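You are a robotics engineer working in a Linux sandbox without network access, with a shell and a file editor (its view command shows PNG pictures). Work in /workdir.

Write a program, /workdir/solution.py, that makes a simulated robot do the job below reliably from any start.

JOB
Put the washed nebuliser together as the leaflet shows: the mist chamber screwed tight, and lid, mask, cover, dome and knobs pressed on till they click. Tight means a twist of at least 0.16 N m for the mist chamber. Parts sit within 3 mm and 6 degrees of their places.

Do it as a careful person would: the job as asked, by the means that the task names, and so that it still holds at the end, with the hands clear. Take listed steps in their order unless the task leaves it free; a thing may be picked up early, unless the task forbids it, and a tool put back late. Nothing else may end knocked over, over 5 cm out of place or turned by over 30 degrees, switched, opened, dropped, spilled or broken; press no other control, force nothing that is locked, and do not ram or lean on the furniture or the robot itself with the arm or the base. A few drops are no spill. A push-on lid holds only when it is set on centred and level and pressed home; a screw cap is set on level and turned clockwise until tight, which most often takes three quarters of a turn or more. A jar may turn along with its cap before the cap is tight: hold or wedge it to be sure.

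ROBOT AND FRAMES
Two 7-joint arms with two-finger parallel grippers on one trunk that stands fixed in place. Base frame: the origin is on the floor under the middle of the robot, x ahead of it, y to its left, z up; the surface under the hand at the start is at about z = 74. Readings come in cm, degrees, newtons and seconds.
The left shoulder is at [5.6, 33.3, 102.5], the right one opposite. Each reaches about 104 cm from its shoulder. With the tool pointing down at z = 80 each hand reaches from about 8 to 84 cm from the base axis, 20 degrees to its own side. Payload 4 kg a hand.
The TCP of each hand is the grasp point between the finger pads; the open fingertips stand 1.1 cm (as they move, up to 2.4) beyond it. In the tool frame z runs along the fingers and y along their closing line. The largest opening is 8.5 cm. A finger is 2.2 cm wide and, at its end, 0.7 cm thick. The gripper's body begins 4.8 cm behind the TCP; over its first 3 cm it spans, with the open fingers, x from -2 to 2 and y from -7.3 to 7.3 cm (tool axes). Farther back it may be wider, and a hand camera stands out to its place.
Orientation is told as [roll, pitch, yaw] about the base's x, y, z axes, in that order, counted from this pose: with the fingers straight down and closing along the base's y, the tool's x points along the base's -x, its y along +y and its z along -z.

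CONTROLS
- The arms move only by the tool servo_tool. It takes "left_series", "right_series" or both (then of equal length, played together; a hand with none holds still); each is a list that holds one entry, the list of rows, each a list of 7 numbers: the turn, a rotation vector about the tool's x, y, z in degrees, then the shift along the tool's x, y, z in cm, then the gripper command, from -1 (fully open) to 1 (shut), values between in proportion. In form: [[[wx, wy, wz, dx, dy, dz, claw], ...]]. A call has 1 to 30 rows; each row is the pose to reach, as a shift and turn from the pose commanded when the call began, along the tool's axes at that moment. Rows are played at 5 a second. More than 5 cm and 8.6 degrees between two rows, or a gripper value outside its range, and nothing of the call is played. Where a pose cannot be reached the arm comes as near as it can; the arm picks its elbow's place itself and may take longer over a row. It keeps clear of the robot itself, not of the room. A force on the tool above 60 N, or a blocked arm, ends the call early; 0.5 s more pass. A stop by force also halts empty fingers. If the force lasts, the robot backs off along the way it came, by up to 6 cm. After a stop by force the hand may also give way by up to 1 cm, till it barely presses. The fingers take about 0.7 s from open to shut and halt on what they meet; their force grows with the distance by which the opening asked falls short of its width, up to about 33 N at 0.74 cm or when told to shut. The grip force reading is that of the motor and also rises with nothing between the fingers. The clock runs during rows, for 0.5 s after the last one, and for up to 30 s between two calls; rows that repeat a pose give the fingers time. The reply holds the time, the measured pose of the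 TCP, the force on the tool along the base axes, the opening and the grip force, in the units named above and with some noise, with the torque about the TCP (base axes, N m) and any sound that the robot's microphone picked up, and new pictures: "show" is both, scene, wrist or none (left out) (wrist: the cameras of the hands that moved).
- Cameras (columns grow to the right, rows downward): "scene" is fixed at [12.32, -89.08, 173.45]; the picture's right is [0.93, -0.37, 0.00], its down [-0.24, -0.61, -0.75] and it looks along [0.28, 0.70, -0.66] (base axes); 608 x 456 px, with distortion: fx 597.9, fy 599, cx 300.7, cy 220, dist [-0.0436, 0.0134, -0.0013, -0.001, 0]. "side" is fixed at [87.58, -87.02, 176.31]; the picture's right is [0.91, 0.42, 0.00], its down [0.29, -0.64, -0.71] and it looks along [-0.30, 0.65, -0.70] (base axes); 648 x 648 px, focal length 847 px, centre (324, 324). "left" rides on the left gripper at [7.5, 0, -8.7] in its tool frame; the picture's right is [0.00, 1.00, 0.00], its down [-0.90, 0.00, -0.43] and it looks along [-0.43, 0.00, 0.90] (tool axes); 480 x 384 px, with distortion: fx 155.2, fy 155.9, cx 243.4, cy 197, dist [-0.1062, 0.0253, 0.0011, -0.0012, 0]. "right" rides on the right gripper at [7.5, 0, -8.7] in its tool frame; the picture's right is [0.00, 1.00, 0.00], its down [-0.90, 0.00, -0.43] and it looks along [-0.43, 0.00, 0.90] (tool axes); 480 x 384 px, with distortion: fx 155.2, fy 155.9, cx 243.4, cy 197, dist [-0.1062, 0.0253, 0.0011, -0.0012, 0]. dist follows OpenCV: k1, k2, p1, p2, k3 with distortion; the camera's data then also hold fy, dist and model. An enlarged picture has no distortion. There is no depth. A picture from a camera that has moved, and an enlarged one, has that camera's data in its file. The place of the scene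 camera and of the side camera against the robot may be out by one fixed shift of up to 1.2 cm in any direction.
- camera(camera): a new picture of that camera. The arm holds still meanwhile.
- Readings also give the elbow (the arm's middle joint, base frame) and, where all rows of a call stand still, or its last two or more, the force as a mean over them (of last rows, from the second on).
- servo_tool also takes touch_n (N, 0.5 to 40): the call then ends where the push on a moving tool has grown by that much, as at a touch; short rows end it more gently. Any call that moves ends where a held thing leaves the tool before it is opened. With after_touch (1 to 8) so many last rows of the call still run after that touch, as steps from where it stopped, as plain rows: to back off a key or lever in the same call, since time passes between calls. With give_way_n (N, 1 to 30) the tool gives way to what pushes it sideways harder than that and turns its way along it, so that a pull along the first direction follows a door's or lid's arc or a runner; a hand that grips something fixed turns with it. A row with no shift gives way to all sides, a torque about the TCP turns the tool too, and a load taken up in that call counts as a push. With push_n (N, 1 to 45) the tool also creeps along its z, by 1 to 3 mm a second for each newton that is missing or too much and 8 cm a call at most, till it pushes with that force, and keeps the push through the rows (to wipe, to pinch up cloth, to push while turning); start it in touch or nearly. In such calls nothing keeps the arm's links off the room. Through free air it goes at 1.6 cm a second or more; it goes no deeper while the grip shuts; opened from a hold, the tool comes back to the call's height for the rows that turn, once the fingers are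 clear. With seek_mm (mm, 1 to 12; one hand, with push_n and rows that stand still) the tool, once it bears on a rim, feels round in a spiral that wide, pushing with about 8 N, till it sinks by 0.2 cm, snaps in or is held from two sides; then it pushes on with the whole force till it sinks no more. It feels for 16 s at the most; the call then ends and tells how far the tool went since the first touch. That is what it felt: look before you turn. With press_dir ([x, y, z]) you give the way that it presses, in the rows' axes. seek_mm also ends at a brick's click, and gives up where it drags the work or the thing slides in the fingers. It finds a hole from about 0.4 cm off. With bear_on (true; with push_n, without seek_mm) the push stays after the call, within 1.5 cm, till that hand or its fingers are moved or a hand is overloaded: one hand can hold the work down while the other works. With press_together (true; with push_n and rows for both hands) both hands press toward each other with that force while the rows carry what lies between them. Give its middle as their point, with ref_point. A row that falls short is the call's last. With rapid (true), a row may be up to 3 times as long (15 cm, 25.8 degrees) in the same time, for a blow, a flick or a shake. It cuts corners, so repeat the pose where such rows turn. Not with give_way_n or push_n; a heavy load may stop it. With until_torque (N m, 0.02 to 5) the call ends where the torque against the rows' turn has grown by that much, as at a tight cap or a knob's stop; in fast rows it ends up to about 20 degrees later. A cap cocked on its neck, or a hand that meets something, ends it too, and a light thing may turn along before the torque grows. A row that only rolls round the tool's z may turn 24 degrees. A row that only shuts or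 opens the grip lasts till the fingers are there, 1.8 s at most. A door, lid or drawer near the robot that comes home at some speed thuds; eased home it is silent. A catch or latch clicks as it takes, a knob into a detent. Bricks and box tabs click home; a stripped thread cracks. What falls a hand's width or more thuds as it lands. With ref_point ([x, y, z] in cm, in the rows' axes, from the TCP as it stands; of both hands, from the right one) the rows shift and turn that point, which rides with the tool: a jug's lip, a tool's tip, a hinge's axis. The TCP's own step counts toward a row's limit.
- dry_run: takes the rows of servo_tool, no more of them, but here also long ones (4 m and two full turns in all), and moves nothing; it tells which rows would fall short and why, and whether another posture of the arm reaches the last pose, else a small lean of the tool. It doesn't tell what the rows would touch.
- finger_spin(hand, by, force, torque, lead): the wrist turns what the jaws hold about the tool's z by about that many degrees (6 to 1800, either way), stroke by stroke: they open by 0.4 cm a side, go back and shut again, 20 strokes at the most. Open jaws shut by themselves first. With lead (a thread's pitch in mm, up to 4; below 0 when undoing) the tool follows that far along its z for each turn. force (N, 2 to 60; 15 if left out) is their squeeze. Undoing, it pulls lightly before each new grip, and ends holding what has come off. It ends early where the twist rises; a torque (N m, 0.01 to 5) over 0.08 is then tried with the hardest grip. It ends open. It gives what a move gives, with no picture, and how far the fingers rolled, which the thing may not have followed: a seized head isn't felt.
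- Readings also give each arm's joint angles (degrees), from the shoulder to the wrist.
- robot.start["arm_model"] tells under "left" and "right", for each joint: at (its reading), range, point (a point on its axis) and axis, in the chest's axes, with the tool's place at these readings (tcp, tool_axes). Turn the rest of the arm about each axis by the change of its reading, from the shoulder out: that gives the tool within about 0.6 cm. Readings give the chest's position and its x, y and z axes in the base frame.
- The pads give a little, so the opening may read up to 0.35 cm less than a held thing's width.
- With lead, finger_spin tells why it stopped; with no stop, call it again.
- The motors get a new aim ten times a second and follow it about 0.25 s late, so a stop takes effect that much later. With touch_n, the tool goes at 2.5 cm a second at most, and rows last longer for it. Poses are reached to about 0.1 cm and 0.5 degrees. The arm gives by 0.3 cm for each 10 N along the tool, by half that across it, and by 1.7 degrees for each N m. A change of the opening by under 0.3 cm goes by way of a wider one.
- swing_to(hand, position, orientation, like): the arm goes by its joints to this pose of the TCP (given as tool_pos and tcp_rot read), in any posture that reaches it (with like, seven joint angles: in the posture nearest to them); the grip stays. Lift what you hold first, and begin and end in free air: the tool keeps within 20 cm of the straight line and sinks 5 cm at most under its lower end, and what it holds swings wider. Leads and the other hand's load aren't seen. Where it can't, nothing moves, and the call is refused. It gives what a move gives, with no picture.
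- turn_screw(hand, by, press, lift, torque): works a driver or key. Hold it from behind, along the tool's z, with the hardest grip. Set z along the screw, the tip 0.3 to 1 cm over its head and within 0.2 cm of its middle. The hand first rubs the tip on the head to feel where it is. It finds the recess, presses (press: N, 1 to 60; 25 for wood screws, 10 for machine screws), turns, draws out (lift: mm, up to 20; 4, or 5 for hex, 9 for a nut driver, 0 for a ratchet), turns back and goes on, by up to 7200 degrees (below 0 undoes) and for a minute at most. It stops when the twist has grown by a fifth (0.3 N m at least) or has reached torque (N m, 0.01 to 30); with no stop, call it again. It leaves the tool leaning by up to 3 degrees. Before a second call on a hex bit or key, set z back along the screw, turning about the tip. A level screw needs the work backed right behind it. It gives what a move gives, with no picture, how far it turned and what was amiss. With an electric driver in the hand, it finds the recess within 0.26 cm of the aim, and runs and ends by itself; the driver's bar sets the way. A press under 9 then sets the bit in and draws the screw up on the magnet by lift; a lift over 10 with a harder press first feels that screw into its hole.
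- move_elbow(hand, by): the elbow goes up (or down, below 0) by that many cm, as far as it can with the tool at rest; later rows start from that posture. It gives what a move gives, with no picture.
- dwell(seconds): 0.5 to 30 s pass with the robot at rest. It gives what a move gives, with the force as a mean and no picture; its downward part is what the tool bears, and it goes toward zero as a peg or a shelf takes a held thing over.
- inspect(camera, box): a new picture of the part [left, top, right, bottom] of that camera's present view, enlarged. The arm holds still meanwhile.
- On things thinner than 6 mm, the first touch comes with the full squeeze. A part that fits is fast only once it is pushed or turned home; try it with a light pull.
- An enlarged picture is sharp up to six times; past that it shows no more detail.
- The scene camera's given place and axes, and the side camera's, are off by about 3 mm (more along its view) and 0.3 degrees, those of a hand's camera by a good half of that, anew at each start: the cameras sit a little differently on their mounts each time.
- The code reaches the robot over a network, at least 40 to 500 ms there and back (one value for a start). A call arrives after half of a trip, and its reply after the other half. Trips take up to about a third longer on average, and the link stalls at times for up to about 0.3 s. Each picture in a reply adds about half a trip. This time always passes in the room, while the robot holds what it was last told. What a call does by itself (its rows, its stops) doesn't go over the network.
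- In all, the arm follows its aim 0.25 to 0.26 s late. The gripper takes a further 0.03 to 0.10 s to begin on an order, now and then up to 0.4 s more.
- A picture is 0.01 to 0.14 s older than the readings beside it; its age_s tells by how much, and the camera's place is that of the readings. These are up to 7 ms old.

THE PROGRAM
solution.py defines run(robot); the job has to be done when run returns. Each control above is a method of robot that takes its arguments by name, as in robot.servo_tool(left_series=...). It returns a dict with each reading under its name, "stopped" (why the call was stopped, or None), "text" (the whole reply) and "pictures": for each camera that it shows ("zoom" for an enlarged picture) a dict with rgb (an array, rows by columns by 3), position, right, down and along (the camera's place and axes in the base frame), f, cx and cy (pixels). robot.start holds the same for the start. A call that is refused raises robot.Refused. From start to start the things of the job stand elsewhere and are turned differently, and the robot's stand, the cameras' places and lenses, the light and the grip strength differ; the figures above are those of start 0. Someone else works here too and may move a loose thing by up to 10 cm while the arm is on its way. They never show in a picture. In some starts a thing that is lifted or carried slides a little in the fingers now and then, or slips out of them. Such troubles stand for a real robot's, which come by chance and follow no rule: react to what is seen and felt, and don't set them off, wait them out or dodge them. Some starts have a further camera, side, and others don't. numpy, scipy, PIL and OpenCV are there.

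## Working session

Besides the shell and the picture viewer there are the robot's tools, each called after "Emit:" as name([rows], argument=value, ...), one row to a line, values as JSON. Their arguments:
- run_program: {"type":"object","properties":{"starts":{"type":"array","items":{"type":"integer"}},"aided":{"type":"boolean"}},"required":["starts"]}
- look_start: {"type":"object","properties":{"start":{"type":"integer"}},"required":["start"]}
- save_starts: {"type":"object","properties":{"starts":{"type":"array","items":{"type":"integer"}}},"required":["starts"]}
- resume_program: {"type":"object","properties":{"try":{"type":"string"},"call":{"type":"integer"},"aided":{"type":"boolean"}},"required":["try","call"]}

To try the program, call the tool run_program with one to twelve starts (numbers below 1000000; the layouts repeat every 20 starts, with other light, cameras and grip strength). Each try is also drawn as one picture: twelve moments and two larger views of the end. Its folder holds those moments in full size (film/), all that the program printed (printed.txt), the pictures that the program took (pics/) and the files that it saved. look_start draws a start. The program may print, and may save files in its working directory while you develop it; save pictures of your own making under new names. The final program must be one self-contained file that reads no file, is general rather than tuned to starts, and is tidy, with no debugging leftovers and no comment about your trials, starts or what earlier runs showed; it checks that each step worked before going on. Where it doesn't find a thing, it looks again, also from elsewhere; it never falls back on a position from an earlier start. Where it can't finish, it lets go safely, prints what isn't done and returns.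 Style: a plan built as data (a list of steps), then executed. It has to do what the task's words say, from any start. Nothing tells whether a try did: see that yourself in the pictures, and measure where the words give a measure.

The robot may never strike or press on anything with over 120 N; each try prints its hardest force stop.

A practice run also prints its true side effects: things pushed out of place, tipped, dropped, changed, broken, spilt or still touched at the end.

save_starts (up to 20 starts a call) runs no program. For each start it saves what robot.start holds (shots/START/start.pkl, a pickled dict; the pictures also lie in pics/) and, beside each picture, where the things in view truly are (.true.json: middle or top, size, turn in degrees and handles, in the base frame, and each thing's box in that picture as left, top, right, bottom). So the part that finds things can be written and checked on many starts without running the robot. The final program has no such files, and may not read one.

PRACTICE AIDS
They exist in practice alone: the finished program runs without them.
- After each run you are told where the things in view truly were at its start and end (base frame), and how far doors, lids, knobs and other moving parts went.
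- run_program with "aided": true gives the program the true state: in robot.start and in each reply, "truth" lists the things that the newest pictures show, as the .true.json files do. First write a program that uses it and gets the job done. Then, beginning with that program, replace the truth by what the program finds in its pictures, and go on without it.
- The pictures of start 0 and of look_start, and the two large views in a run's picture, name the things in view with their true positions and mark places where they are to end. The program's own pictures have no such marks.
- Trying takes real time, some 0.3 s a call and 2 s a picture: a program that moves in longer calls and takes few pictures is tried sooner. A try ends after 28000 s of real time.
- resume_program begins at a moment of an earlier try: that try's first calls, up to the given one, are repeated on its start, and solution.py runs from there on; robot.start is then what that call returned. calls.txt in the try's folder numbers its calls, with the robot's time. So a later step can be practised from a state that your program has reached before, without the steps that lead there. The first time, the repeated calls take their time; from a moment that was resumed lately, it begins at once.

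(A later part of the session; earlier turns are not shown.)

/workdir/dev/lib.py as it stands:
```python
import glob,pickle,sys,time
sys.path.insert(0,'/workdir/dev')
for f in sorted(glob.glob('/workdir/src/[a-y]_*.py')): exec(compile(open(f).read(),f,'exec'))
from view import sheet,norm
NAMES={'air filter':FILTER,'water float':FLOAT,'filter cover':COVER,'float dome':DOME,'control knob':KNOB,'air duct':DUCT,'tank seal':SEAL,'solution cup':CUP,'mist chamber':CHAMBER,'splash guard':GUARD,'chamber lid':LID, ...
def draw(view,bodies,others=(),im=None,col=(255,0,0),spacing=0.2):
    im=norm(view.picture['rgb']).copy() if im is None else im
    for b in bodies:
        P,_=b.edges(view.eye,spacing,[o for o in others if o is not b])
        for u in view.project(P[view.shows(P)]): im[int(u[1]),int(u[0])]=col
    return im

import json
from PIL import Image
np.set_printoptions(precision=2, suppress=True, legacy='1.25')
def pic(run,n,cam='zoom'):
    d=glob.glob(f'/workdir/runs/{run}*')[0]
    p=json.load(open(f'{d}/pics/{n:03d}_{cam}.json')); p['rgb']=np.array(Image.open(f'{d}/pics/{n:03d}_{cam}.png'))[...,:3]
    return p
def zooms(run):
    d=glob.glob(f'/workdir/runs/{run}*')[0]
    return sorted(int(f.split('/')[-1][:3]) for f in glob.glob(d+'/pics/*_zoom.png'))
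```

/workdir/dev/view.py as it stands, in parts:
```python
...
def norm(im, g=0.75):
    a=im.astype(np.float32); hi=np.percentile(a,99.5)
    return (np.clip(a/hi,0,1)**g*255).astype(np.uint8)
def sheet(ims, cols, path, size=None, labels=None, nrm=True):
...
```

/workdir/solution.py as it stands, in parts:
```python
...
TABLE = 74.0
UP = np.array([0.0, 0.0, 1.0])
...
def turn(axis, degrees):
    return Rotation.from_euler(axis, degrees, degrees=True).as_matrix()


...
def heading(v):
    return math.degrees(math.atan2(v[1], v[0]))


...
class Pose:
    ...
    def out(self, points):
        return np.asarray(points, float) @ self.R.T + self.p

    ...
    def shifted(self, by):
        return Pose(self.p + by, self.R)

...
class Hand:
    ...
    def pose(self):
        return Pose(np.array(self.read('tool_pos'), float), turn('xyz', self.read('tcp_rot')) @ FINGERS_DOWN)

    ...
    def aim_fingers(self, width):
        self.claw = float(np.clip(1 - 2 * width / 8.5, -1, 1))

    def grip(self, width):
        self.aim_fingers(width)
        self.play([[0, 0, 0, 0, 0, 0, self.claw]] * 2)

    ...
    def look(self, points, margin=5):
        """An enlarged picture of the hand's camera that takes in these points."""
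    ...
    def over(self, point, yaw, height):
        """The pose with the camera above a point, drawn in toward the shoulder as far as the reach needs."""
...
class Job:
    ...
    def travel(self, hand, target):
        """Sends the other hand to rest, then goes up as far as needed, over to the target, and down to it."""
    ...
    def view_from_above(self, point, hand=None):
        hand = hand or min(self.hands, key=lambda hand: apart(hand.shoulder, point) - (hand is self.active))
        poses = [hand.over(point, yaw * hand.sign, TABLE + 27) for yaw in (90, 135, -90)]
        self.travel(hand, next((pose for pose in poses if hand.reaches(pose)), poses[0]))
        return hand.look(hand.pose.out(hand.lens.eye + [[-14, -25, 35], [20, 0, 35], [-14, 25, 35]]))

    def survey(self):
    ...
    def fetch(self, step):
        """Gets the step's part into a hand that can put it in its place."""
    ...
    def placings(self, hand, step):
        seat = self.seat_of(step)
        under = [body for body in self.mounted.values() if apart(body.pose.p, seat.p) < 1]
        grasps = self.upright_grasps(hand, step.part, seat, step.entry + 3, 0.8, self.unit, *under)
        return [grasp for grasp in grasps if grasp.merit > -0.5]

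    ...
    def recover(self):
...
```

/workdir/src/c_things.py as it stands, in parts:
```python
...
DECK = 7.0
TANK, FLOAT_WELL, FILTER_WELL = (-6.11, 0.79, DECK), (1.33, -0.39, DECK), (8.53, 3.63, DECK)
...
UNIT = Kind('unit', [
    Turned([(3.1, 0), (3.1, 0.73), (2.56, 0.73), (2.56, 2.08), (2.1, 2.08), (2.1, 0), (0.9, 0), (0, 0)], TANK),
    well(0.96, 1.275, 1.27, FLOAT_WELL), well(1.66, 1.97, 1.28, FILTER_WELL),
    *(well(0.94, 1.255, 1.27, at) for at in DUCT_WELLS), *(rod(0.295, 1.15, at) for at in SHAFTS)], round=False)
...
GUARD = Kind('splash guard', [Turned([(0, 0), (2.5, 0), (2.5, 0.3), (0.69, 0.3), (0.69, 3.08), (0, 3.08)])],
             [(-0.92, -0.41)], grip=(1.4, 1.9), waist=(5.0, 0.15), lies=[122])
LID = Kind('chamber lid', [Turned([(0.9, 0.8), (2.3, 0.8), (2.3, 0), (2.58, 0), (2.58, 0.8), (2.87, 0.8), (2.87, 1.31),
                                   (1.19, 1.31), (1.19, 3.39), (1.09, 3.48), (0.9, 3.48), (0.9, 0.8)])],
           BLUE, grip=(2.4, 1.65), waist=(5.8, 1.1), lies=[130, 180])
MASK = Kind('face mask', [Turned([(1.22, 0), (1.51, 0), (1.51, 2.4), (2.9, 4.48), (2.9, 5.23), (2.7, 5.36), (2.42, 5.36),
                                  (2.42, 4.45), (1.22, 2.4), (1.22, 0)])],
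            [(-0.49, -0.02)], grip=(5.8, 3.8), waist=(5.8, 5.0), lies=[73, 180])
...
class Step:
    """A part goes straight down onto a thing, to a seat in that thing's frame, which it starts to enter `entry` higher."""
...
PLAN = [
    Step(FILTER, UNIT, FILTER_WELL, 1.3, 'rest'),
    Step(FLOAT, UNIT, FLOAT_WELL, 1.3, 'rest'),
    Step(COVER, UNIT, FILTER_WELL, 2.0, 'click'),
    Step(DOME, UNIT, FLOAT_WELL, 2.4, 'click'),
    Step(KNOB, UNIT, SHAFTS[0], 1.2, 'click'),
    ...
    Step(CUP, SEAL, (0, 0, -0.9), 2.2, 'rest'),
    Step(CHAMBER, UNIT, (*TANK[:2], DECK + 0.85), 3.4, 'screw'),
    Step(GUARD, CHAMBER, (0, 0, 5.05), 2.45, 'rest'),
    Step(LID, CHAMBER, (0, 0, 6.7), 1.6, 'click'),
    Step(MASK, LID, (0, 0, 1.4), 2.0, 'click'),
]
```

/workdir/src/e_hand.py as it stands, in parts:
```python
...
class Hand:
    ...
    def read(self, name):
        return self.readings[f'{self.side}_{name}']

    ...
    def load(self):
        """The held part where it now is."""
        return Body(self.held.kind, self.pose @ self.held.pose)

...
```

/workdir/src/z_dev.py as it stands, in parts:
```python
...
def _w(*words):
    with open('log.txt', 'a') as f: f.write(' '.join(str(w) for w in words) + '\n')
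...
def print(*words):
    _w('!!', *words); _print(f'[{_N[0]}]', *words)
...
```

Emit:
run_program(starts=[10,11], aided=true)

```text
start 10: the program ran to its end; ended at 665 s after 332 calls; force stops 0; side effects: none; picture: runs/015_start10/film.png
truly, at the start (base frame, cm): nebuliser unit middle [54.0, -2.0, 78.6], turned -90.0 degrees; tank seal middle [68.1, 1.9, 74.7], turned 60.0 degrees; solution cup middle [35.6, 19.0, 75.8], turned -162.0 degrees; splash guard middle [61.7, 27.3, 75.6], turned -135.0 degrees; air duct middle [49.2, -20.8, 76.0], turned 12.0 degrees; air filter middle [42.0, 5.1, 75.0], turned 170.0 degrees; water float middle [71.9, -30.2, 75.2], turned 160.0 degrees; mist chamber middle [54.2, 18.3, 77.7], turned -75.0 degrees; chamber lid middle [35.4, 6.4, 75.7], turned 81.0 degrees; round face mask middle [71.6, 29.5, 76.7], turned -138.0 degrees; filter cover middle [43.5, -30.5, 75.2], turned -95.0 degrees; float dome middle [40.7, -41.6, 75.7], turned 130.0 degrees; control knob middle [34.9, -10.2, 74.9], turned 18.0 degrees; control knob middle [58.4, -31.6, 74.9], turned 69.0 degrees; thumb nut middle [41.5, 44.0, 74.8], turned 90.0 degrees; clamp bar middle [57.0, 43.5, 74.6], turned -90.0 degrees
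truly, at the end (base frame, cm): nebuliser unit middle [54.0, -2.0, 78.6], turned -90.0 degrees; tank seal middle [54.9, 4.2, 83.1], turned 46.0 degrees; solution cup middle [54.9, 4.2, 83.4], turned -163.0 degrees; splash guard middle [54.9, 4.2, 88.7], turned -165.0 degrees; air duct middle [59.0, -2.8, 83.0], turned 90.0 degrees; air filter middle [57.6, -10.4, 82.0], turned -55.0 degrees; water float middle [53.6, -3.2, 82.2], turned 130.0 degrees; mist chamber middle [54.8, 4.2, 85.6], turned 95.0 degrees; chamber lid middle [54.8, 4.2, 90.3], turned 97.0 degrees; round face mask middle [54.8, 4.2, 92.5], turned -123.0 degrees; filter cover middle [57.6, -10.4, 82.3], turned -65.0 degrees; float dome middle [53.6, -3.2, 82.7], turned 174.0 degrees; control knob middle [49.4, -5.6, 81.9], turned 2.0 degrees; control knob middle [50.0, -10.8, 81.9], turned 99.0 degrees; thumb nut middle [41.5, 50.0, 74.8], turned 90.0 degrees; thumb nut middle [41.5, 44.0, 74.8], turned 90.0 degrees

start 11: the program ran to its end; ended at 572 s after 312 calls; force stops 0; side effects: none; picture: runs/015_start11/film.png
truly, at the start (base frame, cm): nebuliser unit middle [58.7, -11.4, 78.6], turned -21.0 degrees; tank seal middle [61.5, 28.6, 74.7], turned 92.0 degrees; solution cup middle [38.9, -11.1, 75.8], turned -48.0 degrees; splash guard middle [52.1, 8.4, 75.6], turned 153.0 degrees; air duct middle [63.5, -46.6, 76.0], turned -30.0 degrees; air filter middle [66.5, -35.0, 75.0], turned -135.0 degrees; water float middle [39.1, -20.1, 75.2], turned -155.0 degrees; mist chamber middle [44.0, 18.2, 77.7], turned 102.0 degrees; chamber lid middle [62.7, 10.9, 75.7], turned -141.0 degrees; round face mask middle [37.5, 26.3, 76.7], turned 178.0 degrees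; filter cover middle [47.4, -34.1, 75.2], turned -109.0 degrees; float dome middle [37.6, -31.4, 75.7], turned -156.0 degrees; control knob middle [54.1, -27.7, 74.9], turned -65.0 degrees; control knob middle [37.0, -39.2, 74.9], turned 131.0 degrees; thumb nut middle [41.5, 34.0, 74.8], turned 90.0 degrees; clamp bar middle [57.0, 33.5, 74.6], turned -90.0 degrees
truly, at the end (base frame, cm): nebuliser unit middle [58.6, -11.3, 78.6], turned -21.0 degrees; tank seal middle [53.1, -8.4, 83.1], turned 107.0 degrees; solution cup middle [53.1, -8.4, 83.4], turned -47.0 degrees; splash guard middle [53.3, -8.3, 88.7], turned 139.0 degrees; air duct middle [61.2, -6.9, 83.0], turned -21.0 degrees; air filter middle [67.8, -11.0, 82.0], turned -176.0 degrees; water float middle [59.6, -12.2, 82.2], turned -155.0 degrees; mist chamber middle [53.1, -8.3, 85.6], turned -89.0 degrees; chamber lid middle [53.1, -8.3, 90.3], turned -156.0 degrees; round face mask middle [53.1, -8.3, 92.5], turned 148.0 degrees; filter cover middle [67.8, -10.9, 82.3], turned -94.0 degrees; float dome middle [59.6, -12.1, 82.7], turned -141.0 degrees; control knob middle [65.4, -18.2, 81.9], turned -50.0 degrees; control knob middle [60.4, -16.9, 81.9], turned 146.0 degrees; thumb nut middle [41.5, 46.0, 74.8], turned 90.0 degrees; thumb nut middle [41.5, 52.0, 74.8], turned 90.0 degrees
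```

```bash
cd /workdir && python dev/sum.py 015 | sed 's/ P2:[-0-9.]*//g'; grep -h 'push_n' runs/015_start11/log.txt | sed -E 's/servo n=6 //; s/-> \[[^]]*\] \[[^]]*\]//; s/ j7=[-0-9.]*//' | cut -c1-140 | tail -22; grep -h -A2 centre runs/015_*/log.txt | grep '^#' | tr -d '\n' | sed 's/#    centre/\nc/g; s/#    //g'
```

```text
== 015_start10
 | filte H[3]0.95,-0.23,-0.01,0.3S t-0. P6:-0.01 c0.75,0.14 | float t0.1 P6:0.09 | cover t-0.03 P12:-0.03 | dome t1.31 t-0.01 P12:-0.02 | knob t0.08 P12:0.07 | knob t1.01 t-0.03 P12:-0.04 | duct t1.17 t1.14 SEEK-0.07 P6:-0.08 c0.87,-0.16 | seal t0.53 t0.05 P6:0.04 | cup t0. P6:-0.01 | chamb t1.75 t0.39 P6:0.39 spin511.0:0.06 | guard t0.21 P6:0.2 c0.94,0.15 | lid t0.21 P12:0.06 | mask t1.8 t-0.19 P12:-0.19 c0.81,-0.24
== 015_start11
 | filte t0.11 P6:0.09 | float t0.09 P6:0.08 | cover t1.19 t-0.05 P12:-0.06 | dome t0.02 P12:0.01 | knob t0.03 P12:0.03 | knob t-0. P12:-0. | duct t0.02 P6:0.02 c0.9,-0.18 | seal t0.05 P6:0.04 | cup t0.06 P6:0.03 | chamb t0.46 P6:0.46 spin511.0:0.09 | guard t0.17 P6:0.16 c0.95,0.14 | lid t0.19 P12:0.08 | mask t-0.17 P12:-0.17 c0.81,-0.21
180.9 r {'push_n': 12}  F[-5.3, -2.8, 12.2] w4.58
182.8 r {'push_n': 2}  F[-0.3, -0.6, 3.2] w4.58
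216.5 r {'push_n': 12}  F[-4.8, -4.3, 12.9] w3.17
218.3 r {'push_n': 2}  F[-0.7, -3.2, 3.1] w3.17
248.3 r {'push_n': 12}  F[-4.5, -1.0, 12.4] w2.68
250.2 r {'push_n': 2}  F[0.3, -0.6, 2.7] w2.68
281.6 r {'push_n': 12}  F[-5.3, -2.2, 13.4] w2.7
283.4 r {'push_n': 2}  F[-0.4, -1.4, 2.1] w2.7
314.1 r {'push_n': 6}  F[-0.8, -1.0, 5.8] w2.2
315.9 r {'push_n': 2}  F[0.4, 0.1, 2.7] w2.2
350.1 l {'push_n': 6}  F[-2.7, 0.1, 5.5] w5.01
351.9 l {'push_n': 2}  F[-0.1, -0.1, 2.7] w5.01
387.0 r {'push_n': 6}  F[-2.7, -0.9, 4.5] w3.91
388.8 r {'push_n': 2}  F[0.5, 1.6, 2.1] w3.91
423.1 l {'push_n': 6}  F[1.2, 0.0, 5.3] w5.76
424.9 l {'push_n': 2}  F[1.8, -0.4, 1.0] w5.76
498.6 l {'push_n': 6}  F[-1.5, 0.3, 5.0] w1.4
500.4 l {'push_n': 2}  F[-0.4, 0.1, 3.5] w1.4
529.1 l {'push_n': 12}  F[0.3, 0.9, 9.8] w2.36 heard: snap
530.9 l {'push_n': 2}  F[3.1, -1.6, 1.2] w2.36
563.1 l {'push_n': 12}  F[0.9, 0.2, 11.0] w5.73
564.9 l {'push_n': 2}  F[3.0, -1.2, 3.0] w5.73

c [ 0.01 -0.09  1.42]touch 7 [-0.03 -0.03 -0.01]
c [-0.05  0.02  1.15]touch 7 [ 0.02 -0.02 -0.03]
c [0.05 0.09 1.27]touch 7 [-0.01 -0.05  1.14]
c [-0.03 -0.01  0.61]touch 7 [-0.03  0.02  0.05]
c [-0.13 -0.06  1.86]touch 7 [-0.02  0.05  0.39]
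c [ 0.04 -0.02  1.94]touch 7 [-0.02 -0.01 -0.19]
c [0.02 0.04 1.29]touch 7 [-0.04 -0.03 -0.05]
```

```bash
cd /workdir && sed -i "s/DECK + 0.85), 3.4/DECK + 0.9), 3.4/; s/(0, 0, 5.05), 2.45/(0, 0, 5.2), 2.3/; s/(0, 0, 1.4), 2.0/(0, 0, 1.2), 2.2/" src/c_things.py && cat > dev/t5.py <<'E'

import random
def run(robot):
    job = Job(robot); job.survey(); out = []
    rng = random.Random(int(job.unit.pose.p[0] * 1000))
    def names(kind): return [kind.name, 'round ' + kind.name]
    for step in PLAN:
      try:
        fake = Step(step.part, UNIT, (*TANK[:2], DECK + {GUARD: 6, LID: 7.6, MASK: 8.8}.get(step.part, 1)), step.entry, 'rest') if step.onto is not UNIT else step
        if not any(b.kind is step.part for b in job.loose): continue
        hand = job.fetch(fake)
        target = job.placings(hand, fake)[0].pose.shifted(UP * (step.entry + 2.8))
        play, state = hand.play, {'done': False}
        def dropping(rows, **o):
            if not state['done'] and len(rows) > 3:
                k = rng.randint(2, len(rows) - 1); state['done'] = (k, len(rows))
                hand.held = None; hand.aim_fingers(min(8.5, hand.width + 1.2))
                rows = [[*r[:6], hand.claw if i >= k else r[6]] for i, r in enumerate(rows)]
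            return play(rows, **o)
        hand.play = dropping; first = hand.pose.p
        job.travel(hand, target); hand.play = play
        hand.aim_fingers(8.5); job.travel(hand, hand.rest)
        truth = robot.camera(camera='scene')['truth']
        taken = [b.middle for b in job.loose] + [np.array(o['true']['centre']) for o in out if o['true']]
        ts = [t for t in truth if t['name'] in names(step.part)]
        t = max(ts, key=lambda t: min(np.linalg.norm(t['centre'] - m) for m in taken)) if ts else None
        rec = dict(name=step.part.name, true=t, views=[], first=first, last=target.p, k=state['done'], truth=truth, unit=(job.unit.pose.p, job.unit.pose.R),
                   loose=[(b.kind.name, b.pose.p, b.pose.R) for b in job.loose])
        out.append(rec)
        _w('!!', step.part.name, state['done'], first, t and (t['centre'], t['tilt'], t['foot_top_z']))
        if t is None or t['centre'][2] < 73: continue
        c = np.array(t['centre'])
        v = job.view_from_above(c + [rng.uniform(-8, 8), rng.uniform(-8, 8), 0]); hand = job.active
        rec['views'].append((v.picture, v.camera.p, v.camera.R, hand.pose.p, hand.pose.R))
        yaw = heading(-hand.pose.R[:, 0])
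        for off in ((-9, 0, 0), (4, 8, 0), (4, -8, 0)):
            job.travel(hand, hand.over(c + turn('z', yaw) @ off, yaw, TABLE + 17))
            v = hand.look(c + (step.part.size + 2.5) * np.vstack([np.eye(3), -np.eye(3)]))
            rec['views'].append((v.picture, v.camera.p, v.camera.R, hand.pose.p, hand.pose.R))
      except Setback as e:
        _w('!!', step.part.name, e); job.recover()
        if job.active.held: job.active.held = None; job.active.grip(8.5)
    pickle.dump(out, open('drops.pkl', 'wb'))
E
cat src/[a-y]_*.py src/z_dev.py dev/t5.py > solution.py; python -c "import solution"
```

```text
(no output)
```

Emit:
run_program(starts=[12,13,16,17,18], aided=true)

```text
start 12: the program ran to its end; ended at 518 s after 266 calls; force stops 0; side effects: none; picture: runs/016_start12/film.png
truly, at the start (base frame, cm): nebuliser unit middle [44.0, -12.0, 78.6], turned -90.0 degrees; tank seal middle [57.8, 2.8, 74.7], turned -58.0 degrees; solution cup middle [28.0, 2.5, 75.8], turned -89.0 degrees; splash guard middle [27.2, -6.6, 75.6], turned 1.0 degrees; air duct middle [46.6, -48.9, 76.0], turned 149.0 degrees; air filter middle [31.2, -28.9, 75.0], turned 10.0 degrees; water float middle [44.9, -34.3, 75.2], turned -27.0 degrees; mist chamber middle [60.8, 19.7, 77.7], turned 169.0 degrees; chamber lid middle [50.6, 11.6, 75.7], turned 108.0 degrees; round face mask middle [40.5, 20.1, 76.7], turned -171.0 degrees; filter cover middle [57.6, -13.7, 75.2], turned -27.0 degrees; float dome middle [31.1, -20.0, 75.7], turned 148.0 degrees; control knob middle [44.8, -41.0, 74.9], turned 149.0 degrees; control knob middle [59.1, -20.7, 74.9], turned -101.0 degrees; battery pack middle [60.0, -62.0, 80.8], turned -90.0 degrees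; black plug middle [44.6, -66.0, 74.7], turned -90.0 degrees
truly, at the end (base frame, cm): nebuliser unit middle [44.0, -12.0, 78.6], turned -90.0 degrees; tank seal middle [57.0, -2.7, 74.6], turned 161.0 degrees; solution cup middle [30.1, -2.3, 76.0], turned -81.0 degrees; splash guard middle [27.2, -6.6, 75.6], turned 1.0 degrees; air duct middle [48.1, -29.4, 76.0], turned -146.0 degrees; air filter middle [47.6, -20.5, 82.7], turned 6.0 degrees; water float middle [60.8, -28.0, 74.9], turned 43.0 degrees; mist chamber middle [56.9, 13.7, 77.7], turned 174.0 degrees; chamber lid middle [45.7, -3.0, 83.9], turned 91.0 degrees; round face mask middle [35.1, 5.7, 76.7], turned -38.0 degrees; filter cover middle [56.7, -14.0, 75.2], turned -24.0 degrees; float dome middle [45.9, -13.8, 83.0], turned -172.0 degrees; control knob middle [40.3, -13.4, 82.4], turned 157.0 degrees; control knob middle [52.3, -33.8, 74.9], turned 35.0 degrees; clamp bar middle [47.0, 33.5, 74.6], turned -90.0 degrees; thumb nut middle [31.5, 34.0, 74.8], turned 90.0 degrees

start 13: the program ran to its end; ended at 443 s after 239 calls; force stops 0; side effects: nb knob on the floor; picture: runs/016_start13/film.png
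truly, at the start (base frame, cm): nebuliser unit middle [47.9, 0.7, 78.6], turned -92.0 degrees; tank seal middle [57.9, 22.5, 74.7], turned 95.0 degrees; solution cup middle [64.7, 37.6, 75.8], turned 9.0 degrees; splash guard middle [41.0, -16.6, 75.6], turned 140.0 degrees; air duct middle [63.4, 5.0, 76.0], turned -93.0 degrees; air filter middle [48.6, -16.5, 75.0], turned -55.0 degrees; water float middle [58.9, -10.0, 75.2], turned 137.0 degrees; mist chamber middle [30.6, 26.1, 77.7], turned -160.0 degrees; chamber lid middle [49.7, 40.0, 75.7], turned -155.0 degrees; round face mask middle [47.3, 19.6, 76.7], turned -55.0 degrees; filter cover middle [39.6, -29.6, 75.2], turned -107.0 degrees; float dome middle [61.0, -27.1, 75.7], turned 41.0 degrees; control knob middle [36.4, 6.5, 74.9], turned 45.0 degrees; control knob middle [63.6, -5.6, 74.9], turned 161.0 degrees; nebuliser leaflet middle [79.4, 7.2, 87.3], turned -96.0 degrees; clamp bar middle [52.0, 48.5, 74.6], turned -90.0 degrees
truly, at the end (base frame, cm): nebuliser unit middle [47.9, 0.7, 78.6], turned -92.0 degrees; tank seal middle [57.9, 22.1, 74.7], turned 95.0 degrees; solution cup middle [59.4, 11.0, 76.0], turned -155.0 degrees; splash guard middle [46.1, -5.3, 82.6], turned 145.0 degrees; air duct middle [61.8, 6.7, 76.0], turned 151.0 degrees; air filter middle [48.0, -16.7, 75.0], turned -54.0 degrees; water float middle [60.8, -9.9, 74.9], turned 95.0 degrees; mist chamber middle [30.6, 26.1, 77.7], turned -160.0 degrees; chamber lid middle [46.1, 14.9, 77.0], turned 77.0 degrees; round face mask middle [46.9, 21.2, 76.7], turned -37.0 degrees; filter cover middle [61.6, -3.4, 75.2], turned 39.0 degrees; float dome middle [71.3, -30.7, 75.6], turned 71.0 degrees; control knob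 middle [4.3, 31.5, 1.4], turned 50.0 degrees; control knob middle [64.2, -5.8, 74.9], turned 156.0 degrees; black lead middle [36.7, -54.0, 74.3]; clamp bar middle [52.0, 48.5, 74.6], turned -90.0 degrees

start 16: the program ran to its end; ended at 474 s after 274 calls; force stops 0; side effects: none; picture: runs/016_start16/film.png
truly, at the start (base frame, cm): nebuliser unit middle [44.7, -2.4, 78.6], turned 86.0 degrees; tank seal middle [40.6, 28.5, 74.7], turned -92.0 degrees; solution cup middle [33.5, 18.3, 75.8], turned -34.0 degrees; splash guard middle [43.1, 17.0, 75.6], turned 109.0 degrees; air duct middle [59.8, 2.7, 76.0], turned 71.0 degrees; air filter middle [52.6, -39.9, 75.0], turned 81.0 degrees; water float middle [38.6, -26.6, 75.2], turned 126.0 degrees; mist chamber middle [66.1, 26.6, 77.7], turned -104.0 degrees; chamber lid middle [60.5, -14.4, 75.7], turned 108.0 degrees; round face mask middle [53.6, 26.7, 76.7], turned -137.0 degrees; filter cover middle [30.6, -41.8, 75.2], turned 138.0 degrees; float dome middle [30.7, -27.9, 75.7], turned -132.0 degrees; control knob middle [52.4, -26.0, 74.9], turned -31.0 degrees; control knob middle [45.4, -33.0, 74.9], turned -75.0 degrees; clamp bar middle [52.0, 38.5, 74.6], turned -90.0 degrees; thumb nut middle [36.5, 39.0, 74.8], turned 90.0 degrees
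truly, at the end (base frame, cm): nebuliser unit middle [44.7, -2.4, 78.6], turned 86.0 degrees; tank seal middle [41.7, 13.6, 74.7], turned -91.0 degrees; solution cup middle [35.4, 6.6, 76.0], turned -65.0 degrees; splash guard middle [45.1, 5.0, 82.4], turned -136.0 degrees; air duct middle [40.9, 0.6, 82.8], turned 67.0 degrees; air filter middle [44.0, -3.8, 82.4], turned 102.0 degrees; water float middle [41.9, -18.6, 74.9], turned -178.0 degrees; mist chamber middle [70.7, 30.9, 76.9], turned -48.0 degrees; chamber lid middle [55.4, -11.6, 75.7], turned 102.0 degrees; round face mask middle [54.0, 12.7, 76.7], turned 7.0 degrees; filter cover middle [33.4, -31.0, 75.2], turned 161.0 degrees; float dome middle [29.5, -26.3, 75.7], turned -127.0 degrees; control knob middle [70.7, 49.7, 75.3], turned 91.0 degrees; control knob middle [48.3, -6.8, 81.9], turned -45.0 degrees; clamp bar middle [52.0, 38.5, 74.6], turned -90.0 degrees; clamp bar middle [52.0, 44.0, 74.6], turned -90.0 degrees

start 17: the program ran to its end; ended at 534 s after 272 calls; force stops 0; side effects: none; picture: runs/016_start17/film.png
truly, at the start (base frame, cm): nebuliser unit middle [42.1, -15.1, 78.6], turned -156.0 degrees; tank seal middle [32.0, 3.1, 74.7], turned 163.0 degrees; solution cup middle [49.2, 22.2, 75.8], turned 155.0 degrees; splash guard middle [41.6, 5.2, 75.6], turned 18.0 degrees; air duct middle [59.2, -38.2, 76.0], turned -173.0 degrees; air filter middle [51.2, -48.9, 75.0], turned -46.0 degrees; water float middle [64.3, -15.8, 75.2], turned 87.0 degrees; mist chamber middle [32.8, 16.8, 77.7], turned -96.0 degrees; chamber lid middle [65.3, -7.1, 75.7], turned -171.0 degrees; round face mask middle [56.5, 12.8, 76.7], turned -47.0 degrees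; filter cover middle [66.3, -47.1, 75.2], turned 52.0 degrees; float dome middle [32.5, -45.9, 75.7], turned 4.0 degrees; control knob middle [44.1, -46.2, 74.9], turned 10.0 degrees; control knob middle [48.1, -29.9, 74.9], turned 151.0 degrees; clamp bar middle [52.0, 33.5, 74.6], turned -90.0 degrees; thumb nut middle [36.5, 34.0, 74.8], turned 90.0 degrees
truly, at the end (base frame, cm): nebuliser unit middle [42.1, -15.1, 78.6], turned -156.0 degrees; tank seal middle [41.3, -6.1, 76.3], turned -166.0 degrees; solution cup middle [47.8, -6.3, 82.8], turned 121.0 degrees; splash guard middle [43.2, 4.8, 75.6], turned 22.0 degrees; air duct middle [47.7, -23.5, 75.1], turned -164.0 degrees; air filter middle [41.5, -27.3, 75.8], turned 64.0 degrees; water float middle [44.3, -14.9, 81.9], turned -142.0 degrees; mist chamber middle [38.4, 6.1, 78.0], turned -99.0 degrees; chamber lid middle [67.0, -9.3, 75.7], turned -143.0 degrees; round face mask middle [48.9, -13.1, 84.1], turned -70.0 degrees; filter cover middle [64.5, -50.5, 75.2], turned -77.0 degrees; float dome middle [33.8, -41.9, 75.7], turned 16.0 degrees; control knob middle [43.7, -44.7, 74.9], turned 0.0 degrees; control knob middle [39.6, -22.8, 82.5], turned 171.0 degrees; thumb nut middle [36.5, 46.0, 74.8], turned 90.0 degrees; thumb nut middle [36.5, 52.0, 74.8], turned 90.0 degrees

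start 18: the program crashed; ended at 70 s after 35 calls; force stops 0; side effects: none; picture: runs/016_start18/film.png
truly, at the start (base frame, cm): nebuliser unit middle [44.2, 7.1, 78.6], turned -97.0 degrees; tank seal middle [30.5, -1.1, 74.7], turned 24.0 degrees; solution cup middle [58.4, 31.7, 75.8], turned 54.0 degrees; splash guard middle [35.3, 38.8, 75.6], turned 18.0 degrees; air duct middle [41.0, -35.5, 76.0], turned -3.0 degrees; air filter middle [31.6, -9.6, 75.0], turned -94.0 degrees; water float middle [69.3, -29.7, 75.2], turned -33.0 degrees; mist chamber middle [58.1, 20.1, 77.7], turned -23.0 degrees; chamber lid middle [29.6, 17.2, 75.7], turned -123.0 degrees; round face mask middle [30.6, 29.6, 76.7], turned 11.0 degrees; filter cover middle [56.4, -25.3, 75.2], turned -95.0 degrees; float dome middle [32.7, -19.8, 75.7], turned 68.0 degrees; control knob middle [54.8, -8.7, 74.9], turned 69.0 degrees; control knob middle [56.6, 1.0, 74.9], turned -22.0 degrees; nebuliser leaflet middle [74.0, 0.0, 87.3], turned -90.0 degrees; clamp bar middle [47.0, 48.5, 74.6], turned -90.0 degrees
truly, at the end (base frame, cm): nebuliser unit middle [42.5, 14.2, 78.6], turned -95.0 degrees; tank seal middle [30.5, -1.1, 74.7], turned 24.0 degrees; solution cup middle [58.4, 31.7, 75.8], turned 54.0 degrees; splash guard middle [35.3, 38.8, 75.6], turned 18.0 degrees; air duct middle [41.0, -35.5, 76.0], turned -3.0 degrees; air filter middle [31.6, -9.6, 75.0], turned -94.0 degrees; water float middle [69.3, -29.7, 75.2], turned -33.0 degrees; mist chamber middle [58.1, 20.1, 77.7], turned -23.0 degrees; chamber lid middle [29.6, 17.2, 75.7], turned -123.0 degrees; round face mask middle [30.6, 29.6, 76.7], turned 11.0 degrees; filter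 cover middle [56.4, -25.3, 75.2], turned -95.0 degrees; float dome middle [32.7, -19.8, 75.7], turned 68.0 degrees; control knob middle [54.8, -8.7, 74.9], turned 69.0 degrees; control knob middle [56.6, 1.0, 74.9], turned -22.0 degrees; nebuliser leaflet middle [74.0, 0.0, 87.3], turned -90.0 degrees; black lead middle [31.7, -54.0, 74.3]
Traceback (most recent call last):
  File "solution.py", line 1264, in run
    job = Job(robot); job.survey(); out = []
                      ~~~~~~~~~~^^
  File "solution.py", line 861, in survey
    self.calibrate(hand)
    ~~~~~~~~~~~~~~^^^^^^
  File "solution.py", line 891, in calibrate
    raise Setback('the unit cannot be made out')
<run_path>.Setback: the unit cannot be made out
```

```bash
cd /workdir && python - <<'E'
exec(open('dev/lib.py').read())
ims=[];lab=[]
for f in sorted(glob.glob('runs/016_start*/drops.pkl')):
    for i,r in enumerate(pickle.load(open(f,'rb'))):
        t=r['true']
        if not r['views']: print(f[14:16],i,r['name'],'no views',t and t['centre']); continue
        ims.append(r['views'][1][0]['rgb']); lab.append(f"{f[14:16]}.{i} {r['name'].split()[1]} t{t['tilt']} z{t['foot_top_z'][0]}")
sheet(ims,8,'v/a.png',size=(240,192),labels=lab)
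E
grep -h '!!' runs/016_*/log.txt | grep -v '(\[' | head
```

```text
!! tank seal the hand fell short
!! solution cup the hand fell short
!! splash guard the hand fell short
!! control knob the fingers did not shut on it
!! face mask it is not where it was seen
!! float dome it is not where it was seen
!! splash guard the hand met something on its wayTraceback (most recent call last):
  File "<stdin>", line 7, in <module>
IndexError: list index out of range
```

View /workdir/v/a.png

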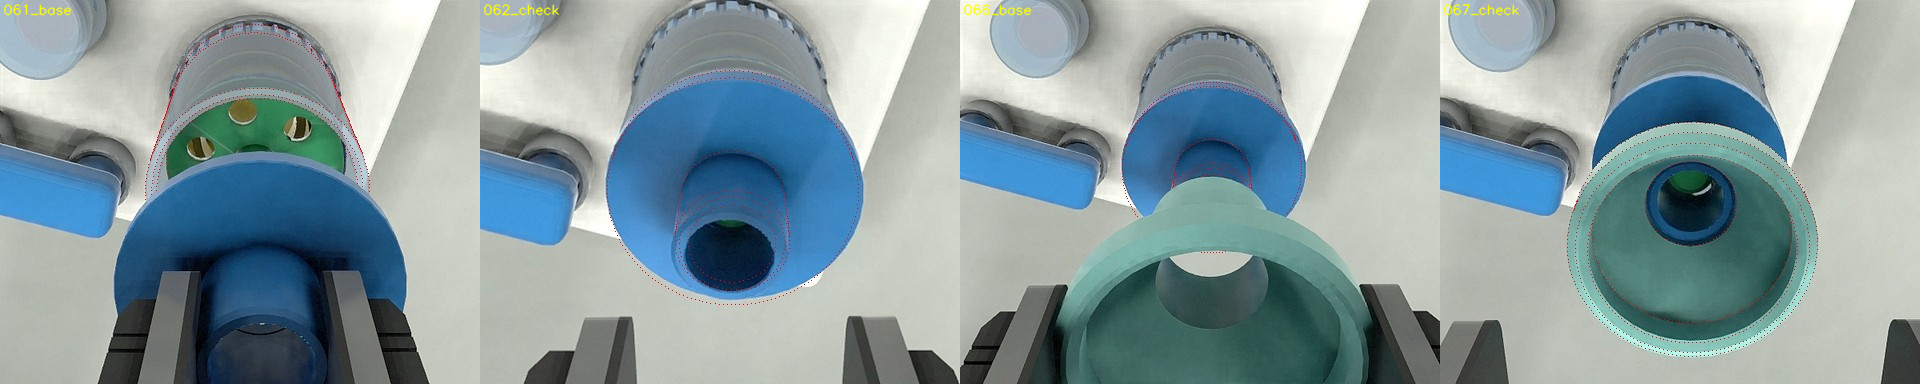

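```bash
cd /workdir && python - <<'E'
exec(open('dev/lib.py').read())
ims=[];lab=[]
for f in sorted(glob.glob('runs/016_start*/drops.pkl')):
    for i,r in enumerate(pickle.load(open(f,'rb'))):
        t=r['true']
        if len(r['views'])<2: print(f[14:16],i,r['name'],'views',len(r['views']),t and t['centre']); continue
        ims.append(r['views'][1][0]['rgb']); lab.append(f"{f[14:16]}.{i} {r['name'].split()[1]} t{t['tilt']} z{t['foot_top_z'][0]}")
sheet(ims,8,'v/c.png',size=(240,192),labels=lab)
E
grep -h -B3 -E 'fell short|met something' runs/016_*/log.txt | cut -c1-330
```

```text
12 7 tank seal views 1 [57.0, -2.7, 74.6]
12 8 solution cup views 1 [30.1, -2.3, 76.0]
13 4 control knob views 0 [4.3, 31.5, 1.4]
365.3 r servo n=12  -> [57.6, -16.8, 100.83] [-0.1, -0.2, -90.2] F[-1.3, -0.2, -0.8] w8.44 j7=44.9
368.0 r servo n=7  -> [57.04, -6.59, 94.36] [0.2, 0.3, -90.1] F[0.7, 0.6, 0.7] w8.44 j7=25.1 right hand out of reach, approached as far as the arm can: row 5 (row 5: joint 1 at its end (1 is at the shoulder); short by 2.8 cm and 0.0 degrees)
369.0 r servo n=5 {'touch_n': 6} -> [57.08, -6.57, 94.34] [0.3, 0.3, -90.1] F[0.1, 0.6, 0.0] w8.44 j7=25.6 right hand out of reach, approached as far as the arm can: row 1 (row 1: joint 1 at its end (1 is at the shoulder); short by 1.5 cm and 0.0 degrees)
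!! tank seal the hand fell short
--
397.6 r servo n=10  -> [35.96, -14.22, 101.34] [-0.1, 0.0, -90.1] F[-0.3, -0.1, 1.0] w8.51 j7=24.4
400.6 r servo n=6  -> [31.53, -3.84, 93.44] [0.1, 0.4, -90.0] F[-0.1, -0.2, -0.4] w8.49 j7=-10.0 right hand out of reach, approached as far as the arm can: row 5 (row 5: joint 1 at its end (1 is at the shoulder); short by 4.3 cm and 0.0 degrees)
401.6 r servo n=4 {'touch_n': 6} -> [31.5, -3.77, 93.43] [0.2, 0.4, -90.0] F[-0.6, 0.1, -0.1] w8.49 j7=-8.4 right hand out of reach, approached as far as the arm can: row 1 (row 1: joint 1 at its end (1 is at the shoulder); short by 1.3 cm and 0.0 degrees)
!! solution cup the hand fell short
--
443.1 l servo n=12  -> [30.28, 47.99, 103.96] [-0.3, 0.1, 90.2] F[-1.1, -0.3, 0.1] w8.47 j7=118.4
447.6 r servo n=12  -> [27.7, -6.5, 88.24] [-0.3, 0.1, -135.4] F[-0.5, -0.3, 0.4] w3.35 j7=-61.4
448.5 r servo n=5 {'touch_n': 6} -> [27.71, -6.51, 88.26] [-0.3, 0.1, -135.4] F[-0.8, -0.4, -0.1] w3.35 j7=-61.3 right hand out of reach, approached as far as the arm can: row 1 (row 1: joint 1 at its end (1 is at the shoulder); short by 1.8 cm and 1.0 degrees)
!! splash guard the hand fell short
--
446.6 l servo n=6  -> [46.46, 17.5, 91.18] [0.1, 0.3, 89.4] F[-0.1, 0.8, -0.1] w8.51 j7=78.6
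450.4 l servo n=8  -> [41.78, 5.05, 87.94] [0.0, -0.2, 134.9] F[-0.7, 0.5, 0.2] w3.37 j7=22.9
453.2 l servo n=4 {'touch_n': 6} -> [41.7, 5.1, 84.15] [0.1, -0.1, 134.9] F[1.2, -0.7, 2.5] w3.37 j7=24.6 stopped in row 3 (left hand): TOUCH
!! splash guard the hand met something on its way
```

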